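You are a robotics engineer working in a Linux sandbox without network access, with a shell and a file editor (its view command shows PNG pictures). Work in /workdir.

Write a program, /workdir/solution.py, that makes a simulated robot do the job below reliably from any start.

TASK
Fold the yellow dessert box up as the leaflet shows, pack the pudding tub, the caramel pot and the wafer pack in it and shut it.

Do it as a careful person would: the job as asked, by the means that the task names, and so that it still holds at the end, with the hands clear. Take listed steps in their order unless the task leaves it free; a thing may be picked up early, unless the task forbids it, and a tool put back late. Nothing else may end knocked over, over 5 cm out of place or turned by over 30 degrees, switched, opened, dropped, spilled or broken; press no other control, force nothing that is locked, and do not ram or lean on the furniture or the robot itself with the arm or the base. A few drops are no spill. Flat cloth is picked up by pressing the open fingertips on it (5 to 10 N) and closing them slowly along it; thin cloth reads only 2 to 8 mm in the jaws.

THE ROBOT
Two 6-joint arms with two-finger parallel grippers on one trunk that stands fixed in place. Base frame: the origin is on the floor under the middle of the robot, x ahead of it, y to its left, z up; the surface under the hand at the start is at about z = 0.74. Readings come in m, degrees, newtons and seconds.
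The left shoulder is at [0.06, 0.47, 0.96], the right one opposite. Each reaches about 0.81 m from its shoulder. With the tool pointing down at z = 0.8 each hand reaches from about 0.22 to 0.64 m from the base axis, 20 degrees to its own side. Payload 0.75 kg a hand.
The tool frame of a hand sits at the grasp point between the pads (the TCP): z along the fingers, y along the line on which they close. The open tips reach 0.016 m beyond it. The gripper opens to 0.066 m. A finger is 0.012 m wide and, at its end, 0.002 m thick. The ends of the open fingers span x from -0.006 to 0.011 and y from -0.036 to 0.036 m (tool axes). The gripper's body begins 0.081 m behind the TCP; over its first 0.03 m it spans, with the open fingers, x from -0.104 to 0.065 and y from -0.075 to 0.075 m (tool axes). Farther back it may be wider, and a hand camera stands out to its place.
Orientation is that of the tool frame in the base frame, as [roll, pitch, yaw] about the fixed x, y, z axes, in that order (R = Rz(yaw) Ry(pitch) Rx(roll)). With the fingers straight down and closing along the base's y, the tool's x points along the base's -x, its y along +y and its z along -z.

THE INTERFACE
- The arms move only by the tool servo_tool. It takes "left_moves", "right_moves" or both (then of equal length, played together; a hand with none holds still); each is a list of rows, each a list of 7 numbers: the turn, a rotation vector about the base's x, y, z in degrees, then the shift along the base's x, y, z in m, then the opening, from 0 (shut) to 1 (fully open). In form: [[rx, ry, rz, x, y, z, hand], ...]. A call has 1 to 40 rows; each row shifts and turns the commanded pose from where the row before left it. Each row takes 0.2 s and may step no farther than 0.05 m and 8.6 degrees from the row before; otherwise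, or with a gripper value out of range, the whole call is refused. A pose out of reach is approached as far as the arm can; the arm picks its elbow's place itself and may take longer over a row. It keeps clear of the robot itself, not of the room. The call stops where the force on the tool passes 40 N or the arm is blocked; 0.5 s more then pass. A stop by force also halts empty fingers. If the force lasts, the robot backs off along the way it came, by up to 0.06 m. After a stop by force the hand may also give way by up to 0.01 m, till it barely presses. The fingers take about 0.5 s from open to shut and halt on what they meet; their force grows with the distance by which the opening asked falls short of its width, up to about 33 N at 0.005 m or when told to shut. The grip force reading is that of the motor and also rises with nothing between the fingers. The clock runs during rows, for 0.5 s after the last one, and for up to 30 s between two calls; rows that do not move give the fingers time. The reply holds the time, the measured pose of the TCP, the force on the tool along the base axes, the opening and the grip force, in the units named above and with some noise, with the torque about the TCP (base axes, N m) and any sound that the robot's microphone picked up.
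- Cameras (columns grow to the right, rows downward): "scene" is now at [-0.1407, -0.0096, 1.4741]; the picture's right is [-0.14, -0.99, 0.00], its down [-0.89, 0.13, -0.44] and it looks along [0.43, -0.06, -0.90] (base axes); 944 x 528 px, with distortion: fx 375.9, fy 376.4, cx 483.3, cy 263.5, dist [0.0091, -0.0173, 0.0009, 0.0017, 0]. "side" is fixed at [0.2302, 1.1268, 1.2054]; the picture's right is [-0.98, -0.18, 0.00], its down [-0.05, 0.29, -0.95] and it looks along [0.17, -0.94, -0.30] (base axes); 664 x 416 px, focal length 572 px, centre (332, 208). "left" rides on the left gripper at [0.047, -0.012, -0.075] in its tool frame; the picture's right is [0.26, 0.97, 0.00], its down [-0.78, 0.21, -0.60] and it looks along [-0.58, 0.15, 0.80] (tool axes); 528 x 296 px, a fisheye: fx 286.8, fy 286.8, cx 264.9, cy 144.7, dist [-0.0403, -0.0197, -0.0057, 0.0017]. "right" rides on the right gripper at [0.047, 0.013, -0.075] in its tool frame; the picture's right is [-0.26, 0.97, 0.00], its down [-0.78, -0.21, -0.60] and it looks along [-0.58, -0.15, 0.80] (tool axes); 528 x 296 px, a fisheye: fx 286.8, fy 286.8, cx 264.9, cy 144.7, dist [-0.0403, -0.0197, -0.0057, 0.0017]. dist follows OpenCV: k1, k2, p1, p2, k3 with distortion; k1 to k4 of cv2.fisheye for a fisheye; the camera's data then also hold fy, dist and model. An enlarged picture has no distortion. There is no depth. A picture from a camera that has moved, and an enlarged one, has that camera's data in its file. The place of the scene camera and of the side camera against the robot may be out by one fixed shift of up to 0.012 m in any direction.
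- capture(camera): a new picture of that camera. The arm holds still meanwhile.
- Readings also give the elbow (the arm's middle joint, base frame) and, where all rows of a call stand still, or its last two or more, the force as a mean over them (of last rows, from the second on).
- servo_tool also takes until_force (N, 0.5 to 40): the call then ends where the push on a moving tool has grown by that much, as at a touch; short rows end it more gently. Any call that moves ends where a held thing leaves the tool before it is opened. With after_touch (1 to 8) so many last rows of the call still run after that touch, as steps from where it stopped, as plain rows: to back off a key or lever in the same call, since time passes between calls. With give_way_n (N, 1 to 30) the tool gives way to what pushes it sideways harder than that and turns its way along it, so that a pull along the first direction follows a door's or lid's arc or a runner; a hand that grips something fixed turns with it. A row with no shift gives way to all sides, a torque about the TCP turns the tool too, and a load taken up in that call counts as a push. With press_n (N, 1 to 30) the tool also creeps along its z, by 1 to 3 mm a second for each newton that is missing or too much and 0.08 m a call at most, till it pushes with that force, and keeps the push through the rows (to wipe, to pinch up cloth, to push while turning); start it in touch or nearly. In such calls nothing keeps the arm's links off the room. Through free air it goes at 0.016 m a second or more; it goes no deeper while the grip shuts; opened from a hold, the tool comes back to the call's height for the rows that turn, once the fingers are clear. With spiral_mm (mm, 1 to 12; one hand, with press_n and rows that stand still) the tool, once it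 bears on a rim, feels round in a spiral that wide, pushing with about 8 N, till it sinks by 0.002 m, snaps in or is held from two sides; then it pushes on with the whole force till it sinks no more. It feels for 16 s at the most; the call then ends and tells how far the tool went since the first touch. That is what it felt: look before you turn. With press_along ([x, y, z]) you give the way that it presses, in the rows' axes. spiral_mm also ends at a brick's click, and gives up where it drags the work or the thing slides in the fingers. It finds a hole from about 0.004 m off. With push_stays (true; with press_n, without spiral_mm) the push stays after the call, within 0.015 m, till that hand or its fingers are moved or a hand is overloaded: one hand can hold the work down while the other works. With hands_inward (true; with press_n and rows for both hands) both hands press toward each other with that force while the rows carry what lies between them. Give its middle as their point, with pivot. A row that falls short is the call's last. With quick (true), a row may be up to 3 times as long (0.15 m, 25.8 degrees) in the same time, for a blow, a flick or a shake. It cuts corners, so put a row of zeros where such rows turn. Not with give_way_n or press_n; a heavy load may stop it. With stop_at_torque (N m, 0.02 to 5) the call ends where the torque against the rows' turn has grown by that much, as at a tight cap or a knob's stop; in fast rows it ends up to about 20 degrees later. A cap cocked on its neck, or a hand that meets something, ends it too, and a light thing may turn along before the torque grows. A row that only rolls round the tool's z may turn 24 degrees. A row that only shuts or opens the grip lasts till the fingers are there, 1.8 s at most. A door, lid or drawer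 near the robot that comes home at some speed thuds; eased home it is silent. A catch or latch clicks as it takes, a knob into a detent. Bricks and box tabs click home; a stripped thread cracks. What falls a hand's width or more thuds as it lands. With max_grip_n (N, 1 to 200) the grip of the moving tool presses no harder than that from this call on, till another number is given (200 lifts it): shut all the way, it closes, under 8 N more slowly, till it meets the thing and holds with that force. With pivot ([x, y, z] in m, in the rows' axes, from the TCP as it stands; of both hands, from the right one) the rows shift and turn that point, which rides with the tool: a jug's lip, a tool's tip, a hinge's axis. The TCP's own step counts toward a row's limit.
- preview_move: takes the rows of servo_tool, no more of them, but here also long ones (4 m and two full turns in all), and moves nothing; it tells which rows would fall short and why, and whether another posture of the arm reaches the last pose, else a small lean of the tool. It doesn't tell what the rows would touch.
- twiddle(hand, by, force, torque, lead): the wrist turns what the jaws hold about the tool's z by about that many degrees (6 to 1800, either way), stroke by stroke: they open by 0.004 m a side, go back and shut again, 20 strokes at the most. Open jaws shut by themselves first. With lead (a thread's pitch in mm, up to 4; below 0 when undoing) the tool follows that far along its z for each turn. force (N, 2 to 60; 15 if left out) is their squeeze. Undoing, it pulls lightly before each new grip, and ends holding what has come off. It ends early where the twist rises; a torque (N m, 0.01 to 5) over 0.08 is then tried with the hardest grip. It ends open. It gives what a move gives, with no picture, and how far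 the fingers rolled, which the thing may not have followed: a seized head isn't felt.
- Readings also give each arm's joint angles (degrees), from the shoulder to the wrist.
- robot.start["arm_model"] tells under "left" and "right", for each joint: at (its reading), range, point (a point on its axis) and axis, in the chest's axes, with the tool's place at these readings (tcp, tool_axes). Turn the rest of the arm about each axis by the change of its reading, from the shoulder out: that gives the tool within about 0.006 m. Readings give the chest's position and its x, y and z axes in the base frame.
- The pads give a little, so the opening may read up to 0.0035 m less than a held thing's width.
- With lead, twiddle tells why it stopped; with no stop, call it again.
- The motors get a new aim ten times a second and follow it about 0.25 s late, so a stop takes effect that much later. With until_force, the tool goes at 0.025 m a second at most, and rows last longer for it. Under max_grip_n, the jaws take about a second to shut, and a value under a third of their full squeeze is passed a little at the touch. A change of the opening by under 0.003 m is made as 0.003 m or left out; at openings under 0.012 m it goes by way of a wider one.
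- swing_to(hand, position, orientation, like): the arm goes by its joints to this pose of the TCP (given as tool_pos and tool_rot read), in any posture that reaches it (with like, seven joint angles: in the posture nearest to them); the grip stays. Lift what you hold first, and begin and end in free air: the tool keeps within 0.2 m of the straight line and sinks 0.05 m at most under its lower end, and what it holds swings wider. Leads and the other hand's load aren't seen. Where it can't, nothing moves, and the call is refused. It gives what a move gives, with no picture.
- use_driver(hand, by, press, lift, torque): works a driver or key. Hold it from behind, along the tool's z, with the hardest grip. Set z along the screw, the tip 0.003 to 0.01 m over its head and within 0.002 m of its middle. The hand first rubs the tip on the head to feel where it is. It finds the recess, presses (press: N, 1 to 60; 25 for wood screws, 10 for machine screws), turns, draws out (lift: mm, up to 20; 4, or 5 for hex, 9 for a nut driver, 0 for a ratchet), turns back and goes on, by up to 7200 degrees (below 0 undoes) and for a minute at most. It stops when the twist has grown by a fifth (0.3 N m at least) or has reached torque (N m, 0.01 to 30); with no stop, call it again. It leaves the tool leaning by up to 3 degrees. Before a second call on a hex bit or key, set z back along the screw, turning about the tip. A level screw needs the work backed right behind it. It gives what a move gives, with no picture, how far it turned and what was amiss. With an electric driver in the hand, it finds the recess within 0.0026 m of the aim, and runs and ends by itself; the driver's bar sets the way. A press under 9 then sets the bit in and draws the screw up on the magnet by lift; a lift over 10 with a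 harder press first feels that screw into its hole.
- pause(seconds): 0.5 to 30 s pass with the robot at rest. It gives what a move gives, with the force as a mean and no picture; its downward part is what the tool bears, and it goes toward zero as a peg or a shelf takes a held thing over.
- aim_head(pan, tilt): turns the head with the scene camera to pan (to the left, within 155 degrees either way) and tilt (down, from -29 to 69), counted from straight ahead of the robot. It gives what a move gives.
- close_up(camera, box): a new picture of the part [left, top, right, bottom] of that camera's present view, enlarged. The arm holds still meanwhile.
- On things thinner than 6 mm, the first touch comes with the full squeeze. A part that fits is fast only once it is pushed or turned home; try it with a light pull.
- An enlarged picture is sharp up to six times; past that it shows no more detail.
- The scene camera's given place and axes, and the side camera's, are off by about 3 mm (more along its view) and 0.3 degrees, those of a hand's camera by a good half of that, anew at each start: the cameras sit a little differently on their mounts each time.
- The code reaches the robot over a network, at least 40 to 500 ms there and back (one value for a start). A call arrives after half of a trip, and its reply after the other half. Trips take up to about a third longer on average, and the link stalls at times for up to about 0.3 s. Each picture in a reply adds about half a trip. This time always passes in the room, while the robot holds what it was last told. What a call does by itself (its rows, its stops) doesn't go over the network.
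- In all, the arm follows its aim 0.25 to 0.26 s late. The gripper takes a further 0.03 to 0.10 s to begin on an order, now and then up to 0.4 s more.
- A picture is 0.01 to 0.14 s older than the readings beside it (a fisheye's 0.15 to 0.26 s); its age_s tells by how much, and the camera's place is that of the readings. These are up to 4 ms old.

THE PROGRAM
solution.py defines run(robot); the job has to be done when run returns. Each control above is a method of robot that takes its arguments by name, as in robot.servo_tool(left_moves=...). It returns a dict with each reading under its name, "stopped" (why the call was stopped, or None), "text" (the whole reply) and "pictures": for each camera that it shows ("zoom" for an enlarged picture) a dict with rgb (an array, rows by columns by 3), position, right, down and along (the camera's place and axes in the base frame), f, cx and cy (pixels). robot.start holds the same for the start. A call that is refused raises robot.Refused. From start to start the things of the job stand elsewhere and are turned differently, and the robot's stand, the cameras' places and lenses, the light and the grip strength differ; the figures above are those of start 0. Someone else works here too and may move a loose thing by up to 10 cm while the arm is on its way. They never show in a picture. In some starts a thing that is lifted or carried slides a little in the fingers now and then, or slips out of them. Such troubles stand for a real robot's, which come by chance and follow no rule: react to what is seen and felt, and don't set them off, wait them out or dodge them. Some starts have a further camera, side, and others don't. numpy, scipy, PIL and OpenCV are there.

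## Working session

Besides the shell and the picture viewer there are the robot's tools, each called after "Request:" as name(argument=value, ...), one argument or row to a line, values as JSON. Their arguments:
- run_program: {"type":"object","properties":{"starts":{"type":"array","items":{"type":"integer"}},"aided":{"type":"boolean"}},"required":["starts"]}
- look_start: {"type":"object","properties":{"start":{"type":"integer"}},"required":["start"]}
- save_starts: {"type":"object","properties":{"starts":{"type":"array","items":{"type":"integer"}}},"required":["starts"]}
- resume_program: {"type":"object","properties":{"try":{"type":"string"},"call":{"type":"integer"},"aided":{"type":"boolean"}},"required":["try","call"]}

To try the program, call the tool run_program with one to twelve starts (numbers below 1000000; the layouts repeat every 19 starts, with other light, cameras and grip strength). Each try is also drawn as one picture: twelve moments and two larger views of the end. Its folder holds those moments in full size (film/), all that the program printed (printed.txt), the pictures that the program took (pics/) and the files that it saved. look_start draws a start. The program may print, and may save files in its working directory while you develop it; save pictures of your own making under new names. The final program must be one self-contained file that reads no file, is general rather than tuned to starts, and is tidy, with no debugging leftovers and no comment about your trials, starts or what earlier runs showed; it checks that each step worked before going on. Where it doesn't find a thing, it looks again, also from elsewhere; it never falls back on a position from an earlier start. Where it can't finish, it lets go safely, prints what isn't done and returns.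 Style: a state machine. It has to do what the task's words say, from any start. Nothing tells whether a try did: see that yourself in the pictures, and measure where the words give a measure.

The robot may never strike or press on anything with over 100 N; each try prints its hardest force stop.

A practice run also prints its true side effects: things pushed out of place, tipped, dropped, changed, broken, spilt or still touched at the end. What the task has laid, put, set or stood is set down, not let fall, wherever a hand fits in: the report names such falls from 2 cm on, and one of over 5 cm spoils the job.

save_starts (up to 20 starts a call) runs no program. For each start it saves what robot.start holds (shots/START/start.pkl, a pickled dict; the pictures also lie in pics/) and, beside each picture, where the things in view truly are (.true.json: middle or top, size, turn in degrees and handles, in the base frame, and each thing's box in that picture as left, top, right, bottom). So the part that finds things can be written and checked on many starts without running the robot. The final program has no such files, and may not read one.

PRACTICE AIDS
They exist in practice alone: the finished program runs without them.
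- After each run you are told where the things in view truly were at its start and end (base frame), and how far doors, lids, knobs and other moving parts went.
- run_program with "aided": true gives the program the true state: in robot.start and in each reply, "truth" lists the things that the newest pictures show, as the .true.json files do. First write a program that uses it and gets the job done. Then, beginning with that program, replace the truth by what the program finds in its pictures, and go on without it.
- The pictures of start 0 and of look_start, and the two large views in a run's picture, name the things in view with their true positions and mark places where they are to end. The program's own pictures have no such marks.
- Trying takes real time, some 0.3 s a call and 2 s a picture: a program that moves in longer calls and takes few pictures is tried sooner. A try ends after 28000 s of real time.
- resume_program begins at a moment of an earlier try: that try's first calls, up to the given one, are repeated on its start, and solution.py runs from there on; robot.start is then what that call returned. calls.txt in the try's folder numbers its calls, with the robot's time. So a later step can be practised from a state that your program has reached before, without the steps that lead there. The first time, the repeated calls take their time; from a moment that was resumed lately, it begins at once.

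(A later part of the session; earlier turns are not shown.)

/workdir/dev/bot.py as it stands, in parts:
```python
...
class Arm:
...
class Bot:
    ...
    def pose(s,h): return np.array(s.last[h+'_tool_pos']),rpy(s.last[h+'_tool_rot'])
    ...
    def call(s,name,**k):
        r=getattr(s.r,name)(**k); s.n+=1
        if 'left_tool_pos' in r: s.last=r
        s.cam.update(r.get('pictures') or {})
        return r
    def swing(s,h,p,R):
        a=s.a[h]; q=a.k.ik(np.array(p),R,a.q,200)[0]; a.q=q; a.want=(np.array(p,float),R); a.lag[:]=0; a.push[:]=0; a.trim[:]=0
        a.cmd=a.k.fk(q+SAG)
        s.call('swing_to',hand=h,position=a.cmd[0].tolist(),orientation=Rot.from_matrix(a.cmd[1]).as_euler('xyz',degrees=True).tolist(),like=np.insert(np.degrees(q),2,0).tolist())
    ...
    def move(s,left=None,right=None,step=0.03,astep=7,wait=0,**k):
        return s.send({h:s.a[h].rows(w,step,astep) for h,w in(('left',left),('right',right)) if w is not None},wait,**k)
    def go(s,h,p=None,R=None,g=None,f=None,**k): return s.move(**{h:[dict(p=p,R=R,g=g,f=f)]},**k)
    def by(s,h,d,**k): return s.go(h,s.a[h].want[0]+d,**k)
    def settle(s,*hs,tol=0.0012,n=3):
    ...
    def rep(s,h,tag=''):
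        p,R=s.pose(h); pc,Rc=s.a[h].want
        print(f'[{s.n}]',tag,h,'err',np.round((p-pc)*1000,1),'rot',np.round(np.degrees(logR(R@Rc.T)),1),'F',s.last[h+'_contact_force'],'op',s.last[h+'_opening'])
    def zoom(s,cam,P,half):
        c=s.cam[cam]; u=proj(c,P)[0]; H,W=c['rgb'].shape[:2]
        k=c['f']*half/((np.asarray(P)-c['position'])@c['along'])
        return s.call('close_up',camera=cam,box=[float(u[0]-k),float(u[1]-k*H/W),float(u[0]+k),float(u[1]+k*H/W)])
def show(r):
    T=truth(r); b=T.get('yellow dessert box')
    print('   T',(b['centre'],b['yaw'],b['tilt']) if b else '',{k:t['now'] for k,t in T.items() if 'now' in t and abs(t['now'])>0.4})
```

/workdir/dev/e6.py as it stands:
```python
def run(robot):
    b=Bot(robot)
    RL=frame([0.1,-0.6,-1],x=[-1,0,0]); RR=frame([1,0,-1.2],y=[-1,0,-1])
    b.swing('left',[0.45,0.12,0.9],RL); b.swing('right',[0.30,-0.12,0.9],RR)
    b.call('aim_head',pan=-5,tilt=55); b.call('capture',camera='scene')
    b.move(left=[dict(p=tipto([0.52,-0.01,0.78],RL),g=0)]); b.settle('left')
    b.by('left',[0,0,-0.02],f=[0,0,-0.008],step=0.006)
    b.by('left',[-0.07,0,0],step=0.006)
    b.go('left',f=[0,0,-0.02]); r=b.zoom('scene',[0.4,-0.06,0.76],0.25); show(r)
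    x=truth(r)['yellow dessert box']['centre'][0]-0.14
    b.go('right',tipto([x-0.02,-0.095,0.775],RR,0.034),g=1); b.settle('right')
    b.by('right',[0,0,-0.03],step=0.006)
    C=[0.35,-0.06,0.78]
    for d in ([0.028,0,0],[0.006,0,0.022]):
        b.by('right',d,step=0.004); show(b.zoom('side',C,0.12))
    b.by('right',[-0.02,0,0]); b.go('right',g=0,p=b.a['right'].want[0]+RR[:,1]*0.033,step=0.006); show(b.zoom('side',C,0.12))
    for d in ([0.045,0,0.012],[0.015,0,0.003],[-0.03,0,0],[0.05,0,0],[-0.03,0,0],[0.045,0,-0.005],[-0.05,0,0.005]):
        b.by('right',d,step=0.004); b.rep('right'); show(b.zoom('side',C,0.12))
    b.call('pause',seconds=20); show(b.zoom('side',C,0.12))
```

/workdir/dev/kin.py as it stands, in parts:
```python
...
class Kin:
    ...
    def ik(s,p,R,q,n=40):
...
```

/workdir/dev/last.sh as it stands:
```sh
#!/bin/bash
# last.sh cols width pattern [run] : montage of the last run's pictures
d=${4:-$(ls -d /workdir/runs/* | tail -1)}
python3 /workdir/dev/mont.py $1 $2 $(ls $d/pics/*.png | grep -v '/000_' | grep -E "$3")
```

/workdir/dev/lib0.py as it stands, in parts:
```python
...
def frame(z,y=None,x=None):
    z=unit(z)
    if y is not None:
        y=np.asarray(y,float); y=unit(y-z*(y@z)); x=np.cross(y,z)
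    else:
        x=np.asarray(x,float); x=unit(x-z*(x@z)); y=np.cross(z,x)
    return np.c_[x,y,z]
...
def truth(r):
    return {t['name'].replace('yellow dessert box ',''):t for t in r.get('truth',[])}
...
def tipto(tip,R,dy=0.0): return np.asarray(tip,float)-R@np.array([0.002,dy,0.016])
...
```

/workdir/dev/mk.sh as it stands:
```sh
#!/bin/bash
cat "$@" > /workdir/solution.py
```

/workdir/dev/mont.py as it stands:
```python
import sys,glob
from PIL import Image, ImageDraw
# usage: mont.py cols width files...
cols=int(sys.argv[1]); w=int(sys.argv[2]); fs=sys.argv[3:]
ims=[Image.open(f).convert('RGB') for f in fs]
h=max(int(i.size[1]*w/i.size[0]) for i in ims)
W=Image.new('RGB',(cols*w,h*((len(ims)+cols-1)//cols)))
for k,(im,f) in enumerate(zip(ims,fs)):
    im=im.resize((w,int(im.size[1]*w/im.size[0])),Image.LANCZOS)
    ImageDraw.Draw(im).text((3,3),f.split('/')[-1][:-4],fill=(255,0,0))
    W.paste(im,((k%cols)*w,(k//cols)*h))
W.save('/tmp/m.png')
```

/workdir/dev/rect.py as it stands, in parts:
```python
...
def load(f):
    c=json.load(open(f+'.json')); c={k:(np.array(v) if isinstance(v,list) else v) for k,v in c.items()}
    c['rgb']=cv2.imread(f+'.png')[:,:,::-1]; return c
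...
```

View /tmp/m.png

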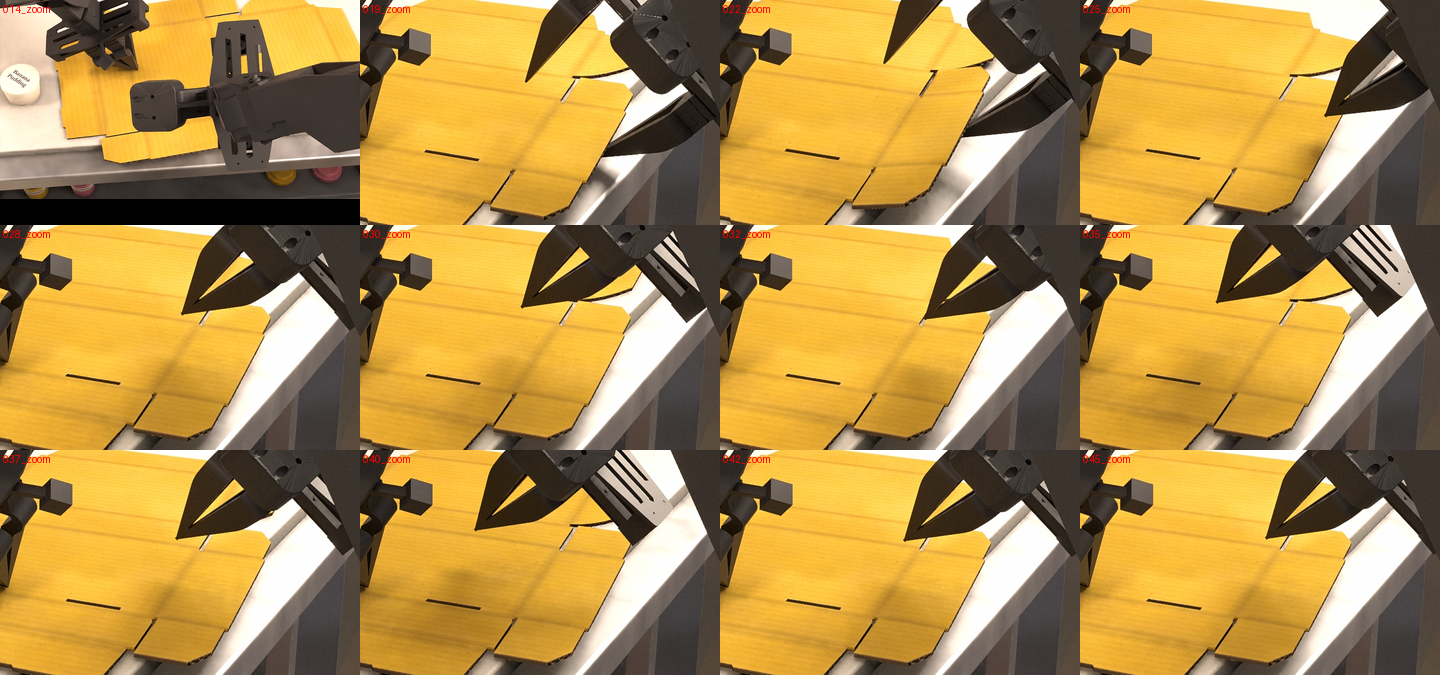

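```bash
cd /workdir/dev && python3 - <<'E'
s=open('bot.py').read()
s=s.replace("""        s.cam.update(r.get('pictures') or {})
        return r
""","""        s.cam.update(r.get('pictures') or {})
        with open('snap.pkl','ab') as f: pickle.dump((s.n,{h:{k:(v.__dict__ if k=='k' else v) for k,v in a.__dict__.items()} for h,a in s.a.items()},{k:dict(c,rgb=np.zeros(c['rgb'].shape[:2]+(0,))) for k,c in s.cam.items()},{k:v for k,v in s.last.items() if k!='pictures'}),f)
        return r
""")
s+='''
def resume(robot,run,n):
    b=Bot.__new__(Bot); b.r=robot; b.a={}
    with open(f'/workdir/runs/{run}/snap.pkl','rb') as f:
        while True:
            m,A,cam,last=pickle.load(f)
            if m==n: break
    for h,d in A.items():
        a=Arm.__new__(Arm); a.__dict__.update(d); a.k=Kin.__new__(Kin); a.k.__dict__.update(d['k']); b.a[h]=a
    b.n=n; b.cam=cam; b.last=last
    return b
'''
open('bot.py','w').write(s)
s=open('e6.py').read()
i=s.index("    for d in ([0.028")
s=s[:i]+'''    b.by('right',[0.028,0,0],step=0.004); b.by('right',[0.012,0,0.022],step=0.004)
    b.by('right',[0.022,0,0.015],step=0.004); show(b.zoom('side',C,0.12))
    for d in ([0.015,0,0.003],[-0.025,0,0],[0.04,0,0],[-0.025,0,0],[0.04,0,0],[-0.03,0,0]):
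        b.by('right',d,step=0.004); b.rep('right'); show(b.zoom('side',C,0.12))
'''
s=s.replace("[0.52,-0.01,0.78]","[0.50,-0.035,0.78]")
open('e6.py','w').write(s)
E
./mk.sh lib0.py kin.py bot.py e6.py
```

```text
(no output)
```

Request:
run_program(
  starts=[6],
  aided=true,
)

```text
start 6: the program ran to its end; ended at 39 s after 30 calls; force stops 0; side effects: gift box is still touched; gift box right side is still touched; picture: runs/013_start6/film.png
truly, at the start (base frame, m): yellow dessert box middle [0.497, -0.063, 0.757], turned -180.0 degrees; pudding tub middle [0.426, 0.154, 0.772], turned -130.0 degrees; yellow dessert box inside top [0.497, -0.064, 0.759], turned -180.0 degrees; caramel pot middle [0.588, 0.296, 0.772], turned 57.0 degrees; wafer pack middle [0.445, 0.28, 0.772], turned -143.0 degrees; yellow dessert box right side middle [0.381, -0.063, 0.757], turned to 0.0 degrees (shut 90.0, open 0.0); yellow dessert box right front ear middle [0.381, 0.029, 0.757], turned to -0.0 degrees (shut 90.0, open 0.0); yellow dessert box right back ear middle [0.382, -0.153, 0.757], turned to 0.0 degrees (shut 90.0, open 0.0); white prep board middle [0.497, -0.064, 0.748], turned -90.0 degrees; yellow dessert box front wall middle [0.496, 0.028, 0.757], turned to -0.0 degrees (shut 90.0, open 0.0); yellow dessert box wall top middle [0.496, 0.056, 0.757], turned to -0.0 degrees (shut 90.0, open 0.0); yellow dessert box back wall middle [0.497, -0.153, 0.757], turned to -0.0 degrees (shut 90.0, open 0.0); yellow dessert box inner wall middle [0.496, 0.083, 0.757], turned to 0.0 degrees (shut 90.0, open 0.0); yellow dessert box right lid wing middle [0.392, -0.242, 0.757], turned to 0.0 degrees (shut 90.0, open 0.0); yellow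 dessert box lid middle [0.497, -0.239, 0.757], turned to 0.0 degrees (shut 90.0, open 0.0); yellow dessert box left side middle [0.612, -0.062, 0.757], turned to 0.0 degrees (shut 90.0, open 0.0)
truly, at the end (base frame, m): yellow dessert box middle [0.459, -0.064, 0.757], turned -172.0 degrees; pudding tub middle [0.426, 0.153, 0.772], turned -130.0 degrees; yellow dessert box inside top [0.459, -0.065, 0.759], turned -172.0 degrees; caramel pot middle [0.587, 0.296, 0.772], turned 57.0 degrees; wafer pack middle [0.445, 0.28, 0.772], turned -143.0 degrees; yellow dessert box right side middle [0.365, -0.078, 0.781], turned to 80.6 degrees (shut 90.0, open 0.0); yellow dessert box front wall middle [0.446, 0.026, 0.757], turned to 0.0 degrees (shut 90.0, open 0.0); white prep board middle [0.497, -0.064, 0.748], turned -90.0 degrees; yellow dessert box right back ear middle [0.378, -0.167, 0.781], turned to 0.0 degrees (shut 90.0, open 0.0); yellow dessert box wall top middle [0.442, 0.053, 0.758], turned to -0.0 degrees (shut 90.0, open 0.0); yellow dessert box right front ear middle [0.352, 0.014, 0.781], turned to 0.0 degrees (shut 90.0, open 0.0); yellow dessert box inner wall middle [0.438, 0.08, 0.758], turned to -0.0 degrees (shut 90.0, open 0.0); yellow dessert box back wall middle [0.472, -0.154, 0.757], turned to 0.0 degrees (shut 90.0, open 0.0); yellow dessert box left side middle [0.574, -0.047, 0.758], turned to 0.0 degrees (shut 90.0, open 0.0); yellow dessert box left front ear middle [0.56, 0.044, 0.758], turned to 0.0 degrees (shut 90.0, open 0.0); yellow dessert box right lid wing middle [0.381, -0.256, 0.757], turned to 0.0 degrees (shut 90.0, open 0.0)
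truly, parts that move: yellow dessert box right side turns from 90 (shut) to 0 (open) degrees: 0 at the start, 0 to 125.4 on the way, 80.6 at the end; yellow dessert box right front ear turns from 90 (shut) to 0 (open) degrees: -0 at the start, -0 to -0 on the way, 0 at the end; yellow dessert box right back ear turns from 90 (shut) to 0 (open) degrees: 0 at the start, 0 to 0 on the way, 0 at the end; yellow dessert box front wall turns from 90 (shut) to 0 (open) degrees: -0 at the start, -0 to -0 on the way, 0 at the end; yellow dessert box wall top turns from 90 (shut) to 0 (open) degrees: -0 at the start, -0 to -0 on the way, -0 at the end; yellow dessert box back wall turns from 90 (shut) to 0 (open) degrees: -0 at the start, -0 to -0 on the way, 0 at the end; yellow dessert box inner wall turns from 90 (shut) to 0 (open) degrees: 0 at the start, 0 to 0 on the way, -0 at the end; yellow dessert box right lid wing turns from 90 (shut) to 0 (open) degrees: 0 at the start, 0 to 0 on the way, 0 at the end
   T ([0.445, -0.065, 0.757], -175.0, 0) {}
   T ([0.45, -0.065, 0.757], -174.0, 0) {'right side': 45.2}
[19]  right err [-10.8  -1.9  -9.5] rot [-0.8  1.   0.1] F [-9.2, -9.9, -0.5] op 0.0659
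   T ([0.457, -0.064, 0.758], -172.0, 0) {'right side': 64.7}
[21]  right err [-0.3 -4.9 -7. ] rot [-0.6  0.1 -0.4] F [5.3, 10.2, -5.6] op 0.0659
   T ([0.459, -0.064, 0.757], -172.0, 0) {'right side': 43.7}
[23]  right err [-10.1   3.6  -3. ] rot [-0.1  0.4  0.9] F [-8.9, -7.8, 4.1] op 0.0659
   T ([0.459, -0.064, 0.757], -172.0, 0) {'right side': 96.8}
[25]  right err [-1.7 -4.4 -6.4] rot [-1.1  0.1 -0.1] F [4.0, 8.6, -7.1] op 0.0659
   T ([0.459, -0.064, 0.757], -172.0, 0) {'right side': 61.9}
[27]  right err [-9.9  1.9 -4.2] rot [-0.1  0.5  0.5] F [-9.5, -8.8, 2.7] op 0.0659
   T ([0.459, -0.064, 0.757], -172.0, 0) {'right side': 125.4}
[29]  right err [-2.3 -4.3 -6.1] rot [-0.7  0.  -0.3] F [3.5, 9.2, -5.9] op 0.0659
   T ([0.459, -0.064, 0.757], -172.0, 0) {'right side': 80.6}
```

```bash
cd /workdir; dev/last.sh 4 360 zoom
```

```text
(no output)
```

View /tmp/m.png

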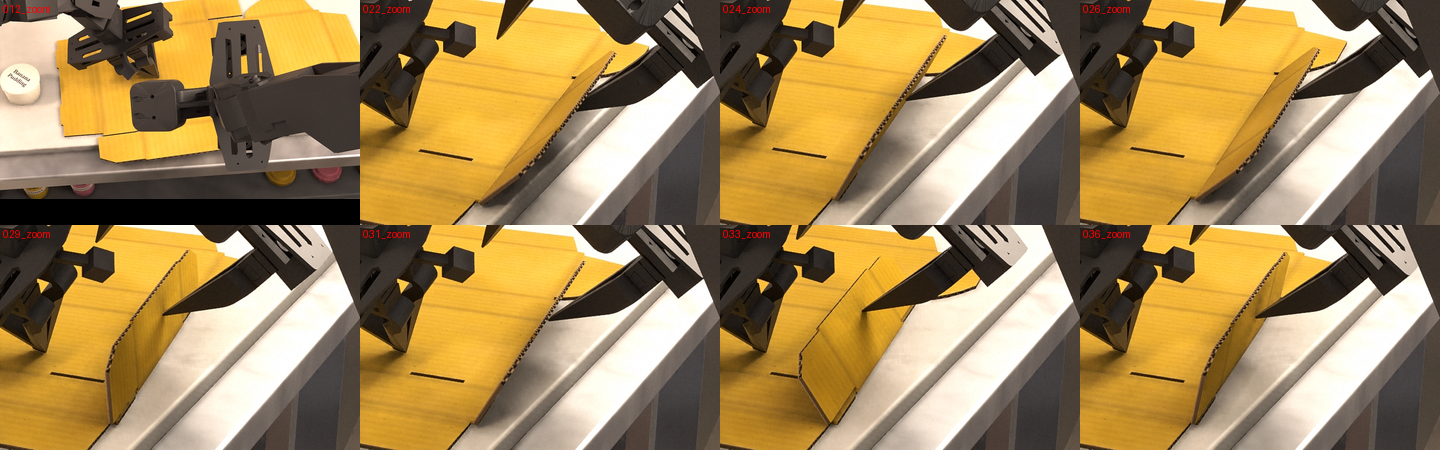

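```bash
cd /workdir/dev && cat > e7.py <<'E'
def run(robot):
    b=resume(robot,'013_start6',30); C=[0.38,-0.06,0.78]
    def z(): show(b.zoom('side',C,0.12))
    b.by('right',[-0.03,0,0],step=0.006); z()
    b.by('right',[0.064,0,-0.012],step=0.006); b.rep('right'); z()
    b.by('right',[-0.04,0,0.012],step=0.006); b.by('right',[-0.02,0,0]); z()
    b.by('right',[0.06,0,-0.005],step=0.006); b.by('right',[0.0,0,-0.03],step=0.004); b.rep('right'); z()
    b.by('right',[-0.02,0,0.035],step=0.006); b.by('right',[-0.04,0,0]); z()
    b.by('right',[0.06,0,-0.005],step=0.006); b.by('right',[0.0,0,-0.03],step=0.004); b.rep('right'); b.call('pause',seconds=20); z()
    b.by('right',[-0.02,0,0.035],step=0.006); b.by('right',[-0.04,0,0]); z()
    b.call('pause',seconds=30); z()
E
./mk.sh lib0.py kin.py bot.py e7.py
```

```text
(no output)
```

Request:
resume_program(
  try="013_start6",
  call=30,
  aided=true,
)

```text
start 6: the program ran to its end; ended at 116 s after 22 calls; force stops 0; side effects: gift box is still touched; picture: runs/014_start6/film.png
truly, at the start (base frame, m): yellow dessert box middle [0.497, -0.063, 0.757], turned -180.0 degrees; pudding tub middle [0.426, 0.154, 0.772], turned -130.0 degrees; yellow dessert box inside top [0.497, -0.064, 0.759], turned -180.0 degrees; caramel pot middle [0.588, 0.296, 0.772], turned 57.0 degrees; wafer pack middle [0.445, 0.28, 0.772], turned -143.0 degrees; yellow dessert box right side middle [0.381, -0.063, 0.757], turned to 0.0 degrees (shut 90.0, open 0.0); yellow dessert box right front ear middle [0.381, 0.029, 0.757], turned to -0.0 degrees (shut 90.0, open 0.0); yellow dessert box right back ear middle [0.382, -0.153, 0.757], turned to 0.0 degrees (shut 90.0, open 0.0); white prep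 board middle [0.497, -0.064, 0.748], turned -90.0 degrees; yellow dessert box front wall middle [0.496, 0.028, 0.757], turned to -0.0 degrees (shut 90.0, open 0.0); yellow dessert box wall top middle [0.496, 0.056, 0.757], turned to -0.0 degrees (shut 90.0, open 0.0); yellow dessert box back wall middle [0.497, -0.153, 0.757], turned to -0.0 degrees (shut 90.0, open 0.0); yellow dessert box inner wall middle [0.496, 0.083, 0.757], turned to 0.0 degrees (shut 90.0, open 0.0); yellow dessert box right lid wing middle [0.392, -0.242, 0.757], turned to 0.0 degrees (shut 90.0, open 0.0); yellow dessert box lid middle [0.497, -0.239, 0.757], turned to 0.0 degrees (shut 90.0, open 0.0); yellow dessert box left side middle [0.612, -0.062, 0.757], turned to 0.0 degrees (shut 90.0, open 0.0)
truly, at the end (base frame, m): yellow dessert box middle [0.466, -0.058, 0.757], turned -170.0 degrees; pudding tub middle [0.426, 0.153, 0.772], turned -130.0 degrees; yellow dessert box inside top [0.467, -0.06, 0.759], turned -170.0 degrees; caramel pot middle [0.588, 0.296, 0.772], turned 57.0 degrees; wafer pack middle [0.445, 0.28, 0.772], turned -143.0 degrees; yellow dessert box right side middle [0.379, -0.074, 0.782], turned to 96.1 degrees (shut 90.0, open 0.0); yellow dessert box front wall middle [0.45, 0.031, 0.758], turned to 0.0 degrees (shut 90.0, open 0.0); white prep board middle [0.497, -0.064, 0.748], turned -90.0 degrees; yellow dessert box right back ear middle [0.375, -0.158, 0.783], turned to -44.8 degrees (shut 90.0, open 0.0); yellow dessert box wall top middle [0.445, 0.058, 0.758], turned to -0.0 degrees (shut 90.0, open 0.0); yellow dessert box right front ear middle [0.344, 0.005, 0.784], turned to -44.8 degrees (shut 90.0, open 0.0); yellow dessert box inner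 wall middle [0.441, 0.085, 0.758], turned to -0.0 degrees (shut 90.0, open 0.0); yellow dessert box back wall middle [0.482, -0.148, 0.757], turned to 0.0 degrees (shut 90.0, open 0.0); yellow dessert box left side middle [0.58, -0.038, 0.758], turned to 0.0 degrees (shut 90.0, open 0.0); yellow dessert box left front ear middle [0.564, 0.053, 0.758], turned to 0.0 degrees (shut 90.0, open 0.0); yellow dessert box right lid wing middle [0.395, -0.253, 0.757], turned to 0.0 degrees (shut 90.0, open 0.0)
truly, parts that move: yellow dessert box right side turns from 90 (shut) to 0 (open) degrees: 0 at the start, 0 to 160.6 on the way, 96.1 at the end; yellow dessert box right front ear turns from 90 (shut) to 0 (open) degrees: -0 at the start, -78.2 to -0 on the way, -44.8 at the end; yellow dessert box right back ear turns from 90 (shut) to 0 (open) degrees: 0 at the start, -78.1 to 0 on the way, -44.8 at the end; yellow dessert box front wall turns from 90 (shut) to 0 (open) degrees: -0 at the start, -0 to -0 on the way, 0 at the end; yellow dessert box wall top turns from 90 (shut) to 0 (open) degrees: -0 at the start, -0 to -0 on the way, -0 at the end; yellow dessert box back wall turns from 90 (shut) to 0 (open) degrees: -0 at the start, -0 to 0.1 on the way, 0 at the end; yellow dessert box inner wall turns from 90 (shut) to 0 (open) degrees: 0 at the start, 0 to 0 on the way, -0 at the end; yellow dessert box right lid wing turns from 90 (shut) to 0 (open) degrees: 0 at the start, 0 to 0 on the way, 0 at the end
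   T ([0.459, -0.064, 0.757], -172.0, 0) {'right side': 64.1}
[33]  right err [-13.7   3.6  -3. ] rot [-0.5  0.3  1.1] F [-14.3, -11.7, 7.9] op 0.0659
   T ([0.462, -0.062, 0.757], -171.0, 0) {'right side': 135.8, 'right front ear': -2.2, 'right back ear': -2.2}
   T ([0.462, -0.062, 0.757], -171.0, 0) {'right side': 70.5, 'right back ear': -1.2, 'right front ear': -1.1}
[39]  right err [ 0.1  3.2 20. ] rot [ 0.  -1.9  0.6] F [-16.5, -16.2, 28.6] op 0.0641
   T ([0.465, -0.059, 0.757], -170.0, 0) {'right side': 151.5, 'right back ear': -42.3, 'right front ear': -42.4}
   T ([0.465, -0.059, 0.757], -170.0, 0) {'right side': 83.2, 'right back ear': -32.6, 'right front ear': -32.5}
[45]  right err [ 3.3 -0.5 15.7] rot [ 0.4 -1.7 -0.1] F [-11.7, -9.2, 23.5] op 0.0645
   T ([0.467, -0.058, 0.757], -170.0, 0) {'right side': 160.6, 'right back ear': -78.1, 'right front ear': -78.2}
   T ([0.467, -0.058, 0.757], -170.0, 0) {'right side': 96.1, 'right back ear': -44.8, 'right front ear': -44.8}
   T ([0.466, -0.058, 0.757], -170.0, 0) {'right side': 96.1, 'right back ear': -44.8, 'right front ear': -44.8}
```

```bash
cd /workdir/dev
cat > e8.py <<'E'
def land(b,h,depth=0.02):
    a=b.a[h]; b.by(h,[0,0,-depth],step=0.005); p=b.pose(h)[0]; e=p-a.want[0]
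    a.want=(a.want[0]+[0,0,e[2]],a.want[1]); a.push=np.array([0,0,-e[2]]); a.q=a.k.ik(*a.want,a.q)[0]
    return e
def run(robot):
    b=Bot(robot)
    RL=frame([0.1,-0.6,-1],x=[-1,0,0])
    b.swing('left',[0.45,0.12,0.9],RL); b.swing('right',[0.33,-0.12,0.9],frame([0.2,0,-1],y=[-1,0,0]))
    b.call('aim_head',pan=-5,tilt=55); b.call('capture',camera='scene')
    b.move(left=[dict(p=tipto([0.50,0.0,0.78],RL),g=0)]); b.settle('left')
    print(land(b,'left')); b.go('left',f=[0,0,-0.03])
    for tilt,push in ((10,0.015),(10,0.03),(25,0.02),(45,0.02),(45,0.035)):
        RR=frame([np.tan(np.radians(tilt)),0,-1],y=[-1,0,0])
        r=b.zoom('side',[0.38,-0.08,0.76],0.2); x=truth(r)['right side']['centre'][0]-0.024
        b.go('right',tipto([x-0.010,-0.095,0.77],RR,0.034),RR,g=1,f=[0,0,0]); b.settle('right')
        e=land(b,'right',0.022); print('tilt',tilt,push,'land',np.round(e*1000,1))
        b.go('right',f=[0.010+push,0,-0.002],step=0.003); b.rep('right'); C=[x,-0.095,0.765]; show(b.zoom('side',C,0.06))
        for dz in (0.006,0.005):
            b.by('right',[0,0,dz],step=0.002); b.rep('right'); show(b.zoom('side',C,0.06))
        b.by('right',[-0.02,0,0.02],f=[0,0,0])
E
./mk.sh lib0.py kin.py bot.py e8.py
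```

```text
(no output)
```

Request:
run_program(
  starts=[6],
  aided=true,
)

```text
start 6: the program ran to its end; ended at 74 s after 71 calls; force stops 0; side effects: gift box is still touched; picture: runs/015_start6/film.png
truly, at the start (base frame, m): yellow dessert box middle [0.497, -0.063, 0.757], turned -180.0 degrees; pudding tub middle [0.426, 0.154, 0.772], turned -130.0 degrees; yellow dessert box inside top [0.497, -0.064, 0.759], turned -180.0 degrees; caramel pot middle [0.588, 0.296, 0.772], turned 57.0 degrees; wafer pack middle [0.445, 0.28, 0.772], turned -143.0 degrees; yellow dessert box right side middle [0.381, -0.063, 0.757], turned to 0.0 degrees (shut 90.0, open 0.0); yellow dessert box right front ear middle [0.381, 0.029, 0.757], turned to -0.0 degrees (shut 90.0, open 0.0); yellow dessert box right back ear middle [0.382, -0.153, 0.757], turned to 0.0 degrees (shut 90.0, open 0.0); white prep board middle [0.497, -0.064, 0.748], turned -90.0 degrees; yellow dessert box front wall middle [0.496, 0.028, 0.757], turned to -0.0 degrees (shut 90.0, open 0.0); yellow dessert box wall top middle [0.496, 0.056, 0.757], turned to -0.0 degrees (shut 90.0, open 0.0); yellow dessert box back wall middle [0.497, -0.153, 0.757], turned to -0.0 degrees (shut 90.0, open 0.0); yellow dessert box inner wall middle [0.496, 0.083, 0.757], turned to 0.0 degrees (shut 90.0, open 0.0); yellow dessert box right lid wing middle [0.392, -0.242, 0.757], turned to 0.0 degrees (shut 90.0, open 0.0); yellow dessert box lid middle [0.497, -0.239, 0.757], turned to 0.0 degrees (shut 90.0, open 0.0); yellow dessert box left side middle [0.612, -0.062, 0.757], turned to 0.0 degrees (shut 90.0, open 0.0)
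truly, at the end (base frame, m): yellow dessert box middle [0.562, -0.043, 0.758], turned -158.0 degrees; pudding tub middle [0.426, 0.154, 0.772], turned -130.0 degrees; yellow dessert box inside top [0.562, -0.044, 0.759], turned -158.0 degrees; caramel pot middle [0.588, 0.296, 0.772], turned 57.0 degrees; wafer pack middle [0.445, 0.28, 0.772], turned -143.0 degrees; yellow dessert box front wall middle [0.527, 0.041, 0.758], turned to 0.1 degrees (shut 90.0, open 0.0); yellow dessert box wall top middle [0.516, 0.067, 0.758], turned to -0.0 degrees (shut 90.0, open 0.0); yellow dessert box inner wall middle [0.506, 0.091, 0.758], turned to -0.0 degrees (shut 90.0, open 0.0); white prep board middle [0.497, -0.064, 0.748], turned -90.0 degrees; yellow dessert box right side middle [0.455, -0.087, 0.758], turned to 0.3 degrees (shut 90.0, open 0.0); yellow dessert box right front ear middle [0.42, -0.001, 0.758], turned to 0.0 degrees (shut 90.0, open 0.0); yellow dessert box left front ear middle [0.633, 0.087, 0.758], turned to 0.0 degrees (shut 90.0, open 0.0); yellow dessert box left side middle [0.668, 0.001, 0.758], turned to 0.0 degrees (shut 90.0, open 0.0); yellow dessert box right back ear middle [0.489, -0.17, 0.758], turned to -0.0 degrees (shut 90.0, open 0.0); yellow dessert box back wall middle [0.596, -0.127, 0.758], turned to 0.5 degrees (shut 90.0, open 0.0); yellow dessert box left back ear middle [0.703, -0.082, 0.758], turned to -0.0 degrees (shut 90.0, open 0.0)
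truly, parts that move: yellow dessert box right side turns from 90 (shut) to 0 (open) degrees: 0 at the start, 0 to 4.2 on the way, 0.3 at the end; yellow dessert box right front ear turns from 90 (shut) to 0 (open) degrees: -0 at the start, -0 to -0 on the way, 0 at the end; yellow dessert box right back ear turns from 90 (shut) to 0 (open) degrees: 0 at the start, 0 to 0 on the way, -0 at the end; yellow dessert box front wall turns from 90 (shut) to 0 (open) degrees: -0 at the start, -0 to 0.1 on the way, 0.1 at the end; yellow dessert box wall top turns from 90 (shut) to 0 (open) degrees: -0 at the start, -0 to -0 on the way, -0 at the end; yellow dessert box back wall turns from 90 (shut) to 0 (open) degrees: -0 at the start, -0.1 to 0.5 on the way, 0.5 at the end; yellow dessert box inner wall turns from 90 (shut) to 0 (open) degrees: 0 at the start, 0 to 0 on the way, -0 at the end; yellow dessert box right lid wing turns from 90 (shut) to 0 (open) degrees: 0 at the start, 0 to 0 on the way, 0 at the end
[-0.0021  0.      0.005 ]
tilt 10 0.015 land [-0.1  0.5 10.2]
[17]  right err [ 7.4  7.1 -0.3] rot [-0.3  0.7  1.3] F [-13.1, -10.7, 10.7] op 0.0659
   T ([0.505, -0.073, 0.757], -180.0, 0) {}
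[19]  right err [ 8.8  5.8 -5.6] rot [-0.4  1.   1.1] F [-6.2, -2.4, -2.5] op 0.0659
   T ([0.506, -0.073, 0.758], -179.0, 0) {'right side': 1.2}
[21]  right err [ 8.9  5.8 -8.7] rot [-0.5  1.3  1.3] F [-5.0, 0.1, -3.8] op 0.0659
   T ([0.506, -0.073, 0.758], -179.0, 0) {'right side': 3.1}
tilt 10 0.03 land [ 0.5  1.8 10.3]
[28]  right err [13.3 12.1 -1. ] rot [-0.6  1.3  2.2] F [-21.1, -14.2, 14.9] op 0.0659
   T ([0.513, -0.069, 0.758], -178.0, 0) {'right side': 0.7}
[30]  right err [22.3  7.3 -4.5] rot [-0.6  1.3  1.2] F [-5.1, -0.7, 0.8] op 0.0659
   T ([0.521, -0.065, 0.758], -174.0, 0) {'right side': 3.9}
[32]  right err [23.1  7.2 -9.4] rot [-0.5  1.2  1.2] F [-8.1, -5.1, -3.5] op 0.0659
   T ([0.522, -0.065, 0.758], -174.0, 0) {'right side': 4.2}
tilt 25 0.02 land [2.2 3.5 8.6]
[40]  right err [10.2  9.3 -0.5] rot [-0.9  0.6  1.6] F [-19.9, -14.7, 15.3] op 0.0659
   T ([0.524, -0.063, 0.758], -174.0, 0) {'right side': 0.7}
[42]  right err [10.6  9.1 -6.5] rot [-0.7  1.1  1.4] F [-11.6, -4.2, 1.3] op 0.0659
   T ([0.525, -0.063, 0.758], -174.0, 0) {'right side': 0.7}
[44]  right err [14.   6.7 -9.7] rot [-0.9  1.4  0.9] F [-9.5, -5.4, -2.0] op 0.0659
   T ([0.527, -0.062, 0.758], -172.0, 0) {'right side': 2.9}
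tilt 45 0.02 land [1.2 1.4 6.1]
[53]  right err [14.9  9.4  0. ] rot [-0.1  0.3  1.4] F [-15.5, -12.7, 6.7] op 0.0659
   T ([0.536, -0.057, 0.758], -169.0, 0) {'right side': 0.6}
[55]  right err [15.4  9.3 -5.9] rot [-0.2  0.5  1.5] F [-4.6, 6.5, -6.6] op 0.0659
   T ([0.536, -0.057, 0.758], -169.0, 0) {'right side': 0.6}
[57]  right err [31.1 -2.9 -2.6] rot [ 0.   0.3 -0.4] F [3.9, 4.6, -6.7] op 0.0659
   T ([0.537, -0.057, 0.758], -168.0, 0) {}
tilt 45 0.035 land [2.1 3.3 5.7]
[65]  right err [28.4 14.3  0.3] rot [ 0.3 -0.1  1.8] F [-15.0, -11.2, 10.5] op 0.0659
   T ([0.562, -0.043, 0.758], -158.0, 0) {'back wall': 0.5}
[67]  right err [30.  11.6 -5.7] rot [-0.3  0.6  1.6] F [-5.4, 1.9, -0.7] op 0.0659
   T ([0.562, -0.043, 0.758], -158.0, 0) {'back wall': 0.5}
[69]  right err [ 31.9   7.2 -10.9] rot [-0.5  0.8  1.2] F [-1.4, 5.4, -4.6] op 0.0659
   T ([0.562, -0.043, 0.758], -158.0, 0) {'back wall': 0.5}
```

```bash
cd /workdir; d=$(ls -d runs/* | tail -1); head -14 $d/printed.txt | cut -c1-120; python3 dev/mont.py 6 240 $(ls $d/pics/*zoom.png | awk 'NR%4!=1')
```

```text
[-0.0021  0.      0.005 ]
tilt 10 0.015 land [-0.1  0.5 10.2]
[17]  right err [ 7.4  7.1 -0.3] rot [-0.3  0.7  1.3] F [-13.1, -10.7, 10.7] op 0.0659
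   T ([0.505, -0.073, 0.757], -180.0, 0) {}
[19]  right err [ 8.8  5.8 -5.6] rot [-0.4  1.   1.1] F [-6.2, -2.4, -2.5] op 0.0659
   T ([0.506, -0.073, 0.758], -179.0, 0) {'right side': 1.2}
[21]  right err [ 8.9  5.8 -8.7] rot [-0.5  1.3  1.3] F [-5.0, 0.1, -3.8] op 0.0659
   T ([0.506, -0.073, 0.758], -179.0, 0) {'right side': 3.1}
tilt 10 0.03 land [ 0.5  1.8 10.3]
[28]  right err [13.3 12.1 -1. ] rot [-0.6  1.3  2.2] F [-21.1, -14.2, 14.9] op 0.0659
   T ([0.513, -0.069, 0.758], -178.0, 0) {'right side': 0.7}
[30]  right err [22.3  7.3 -4.5] rot [-0.6  1.3  1.2] F [-5.1, -0.7, 0.8] op 0.0659
   T ([0.521, -0.065, 0.758], -174.0, 0) {'right side': 3.9}
[32]  right err [23.1  7.2 -9.4] rot [-0.5  1.2  1.2] F [-8.1, -5.1, -3.5] op 0.0659
```

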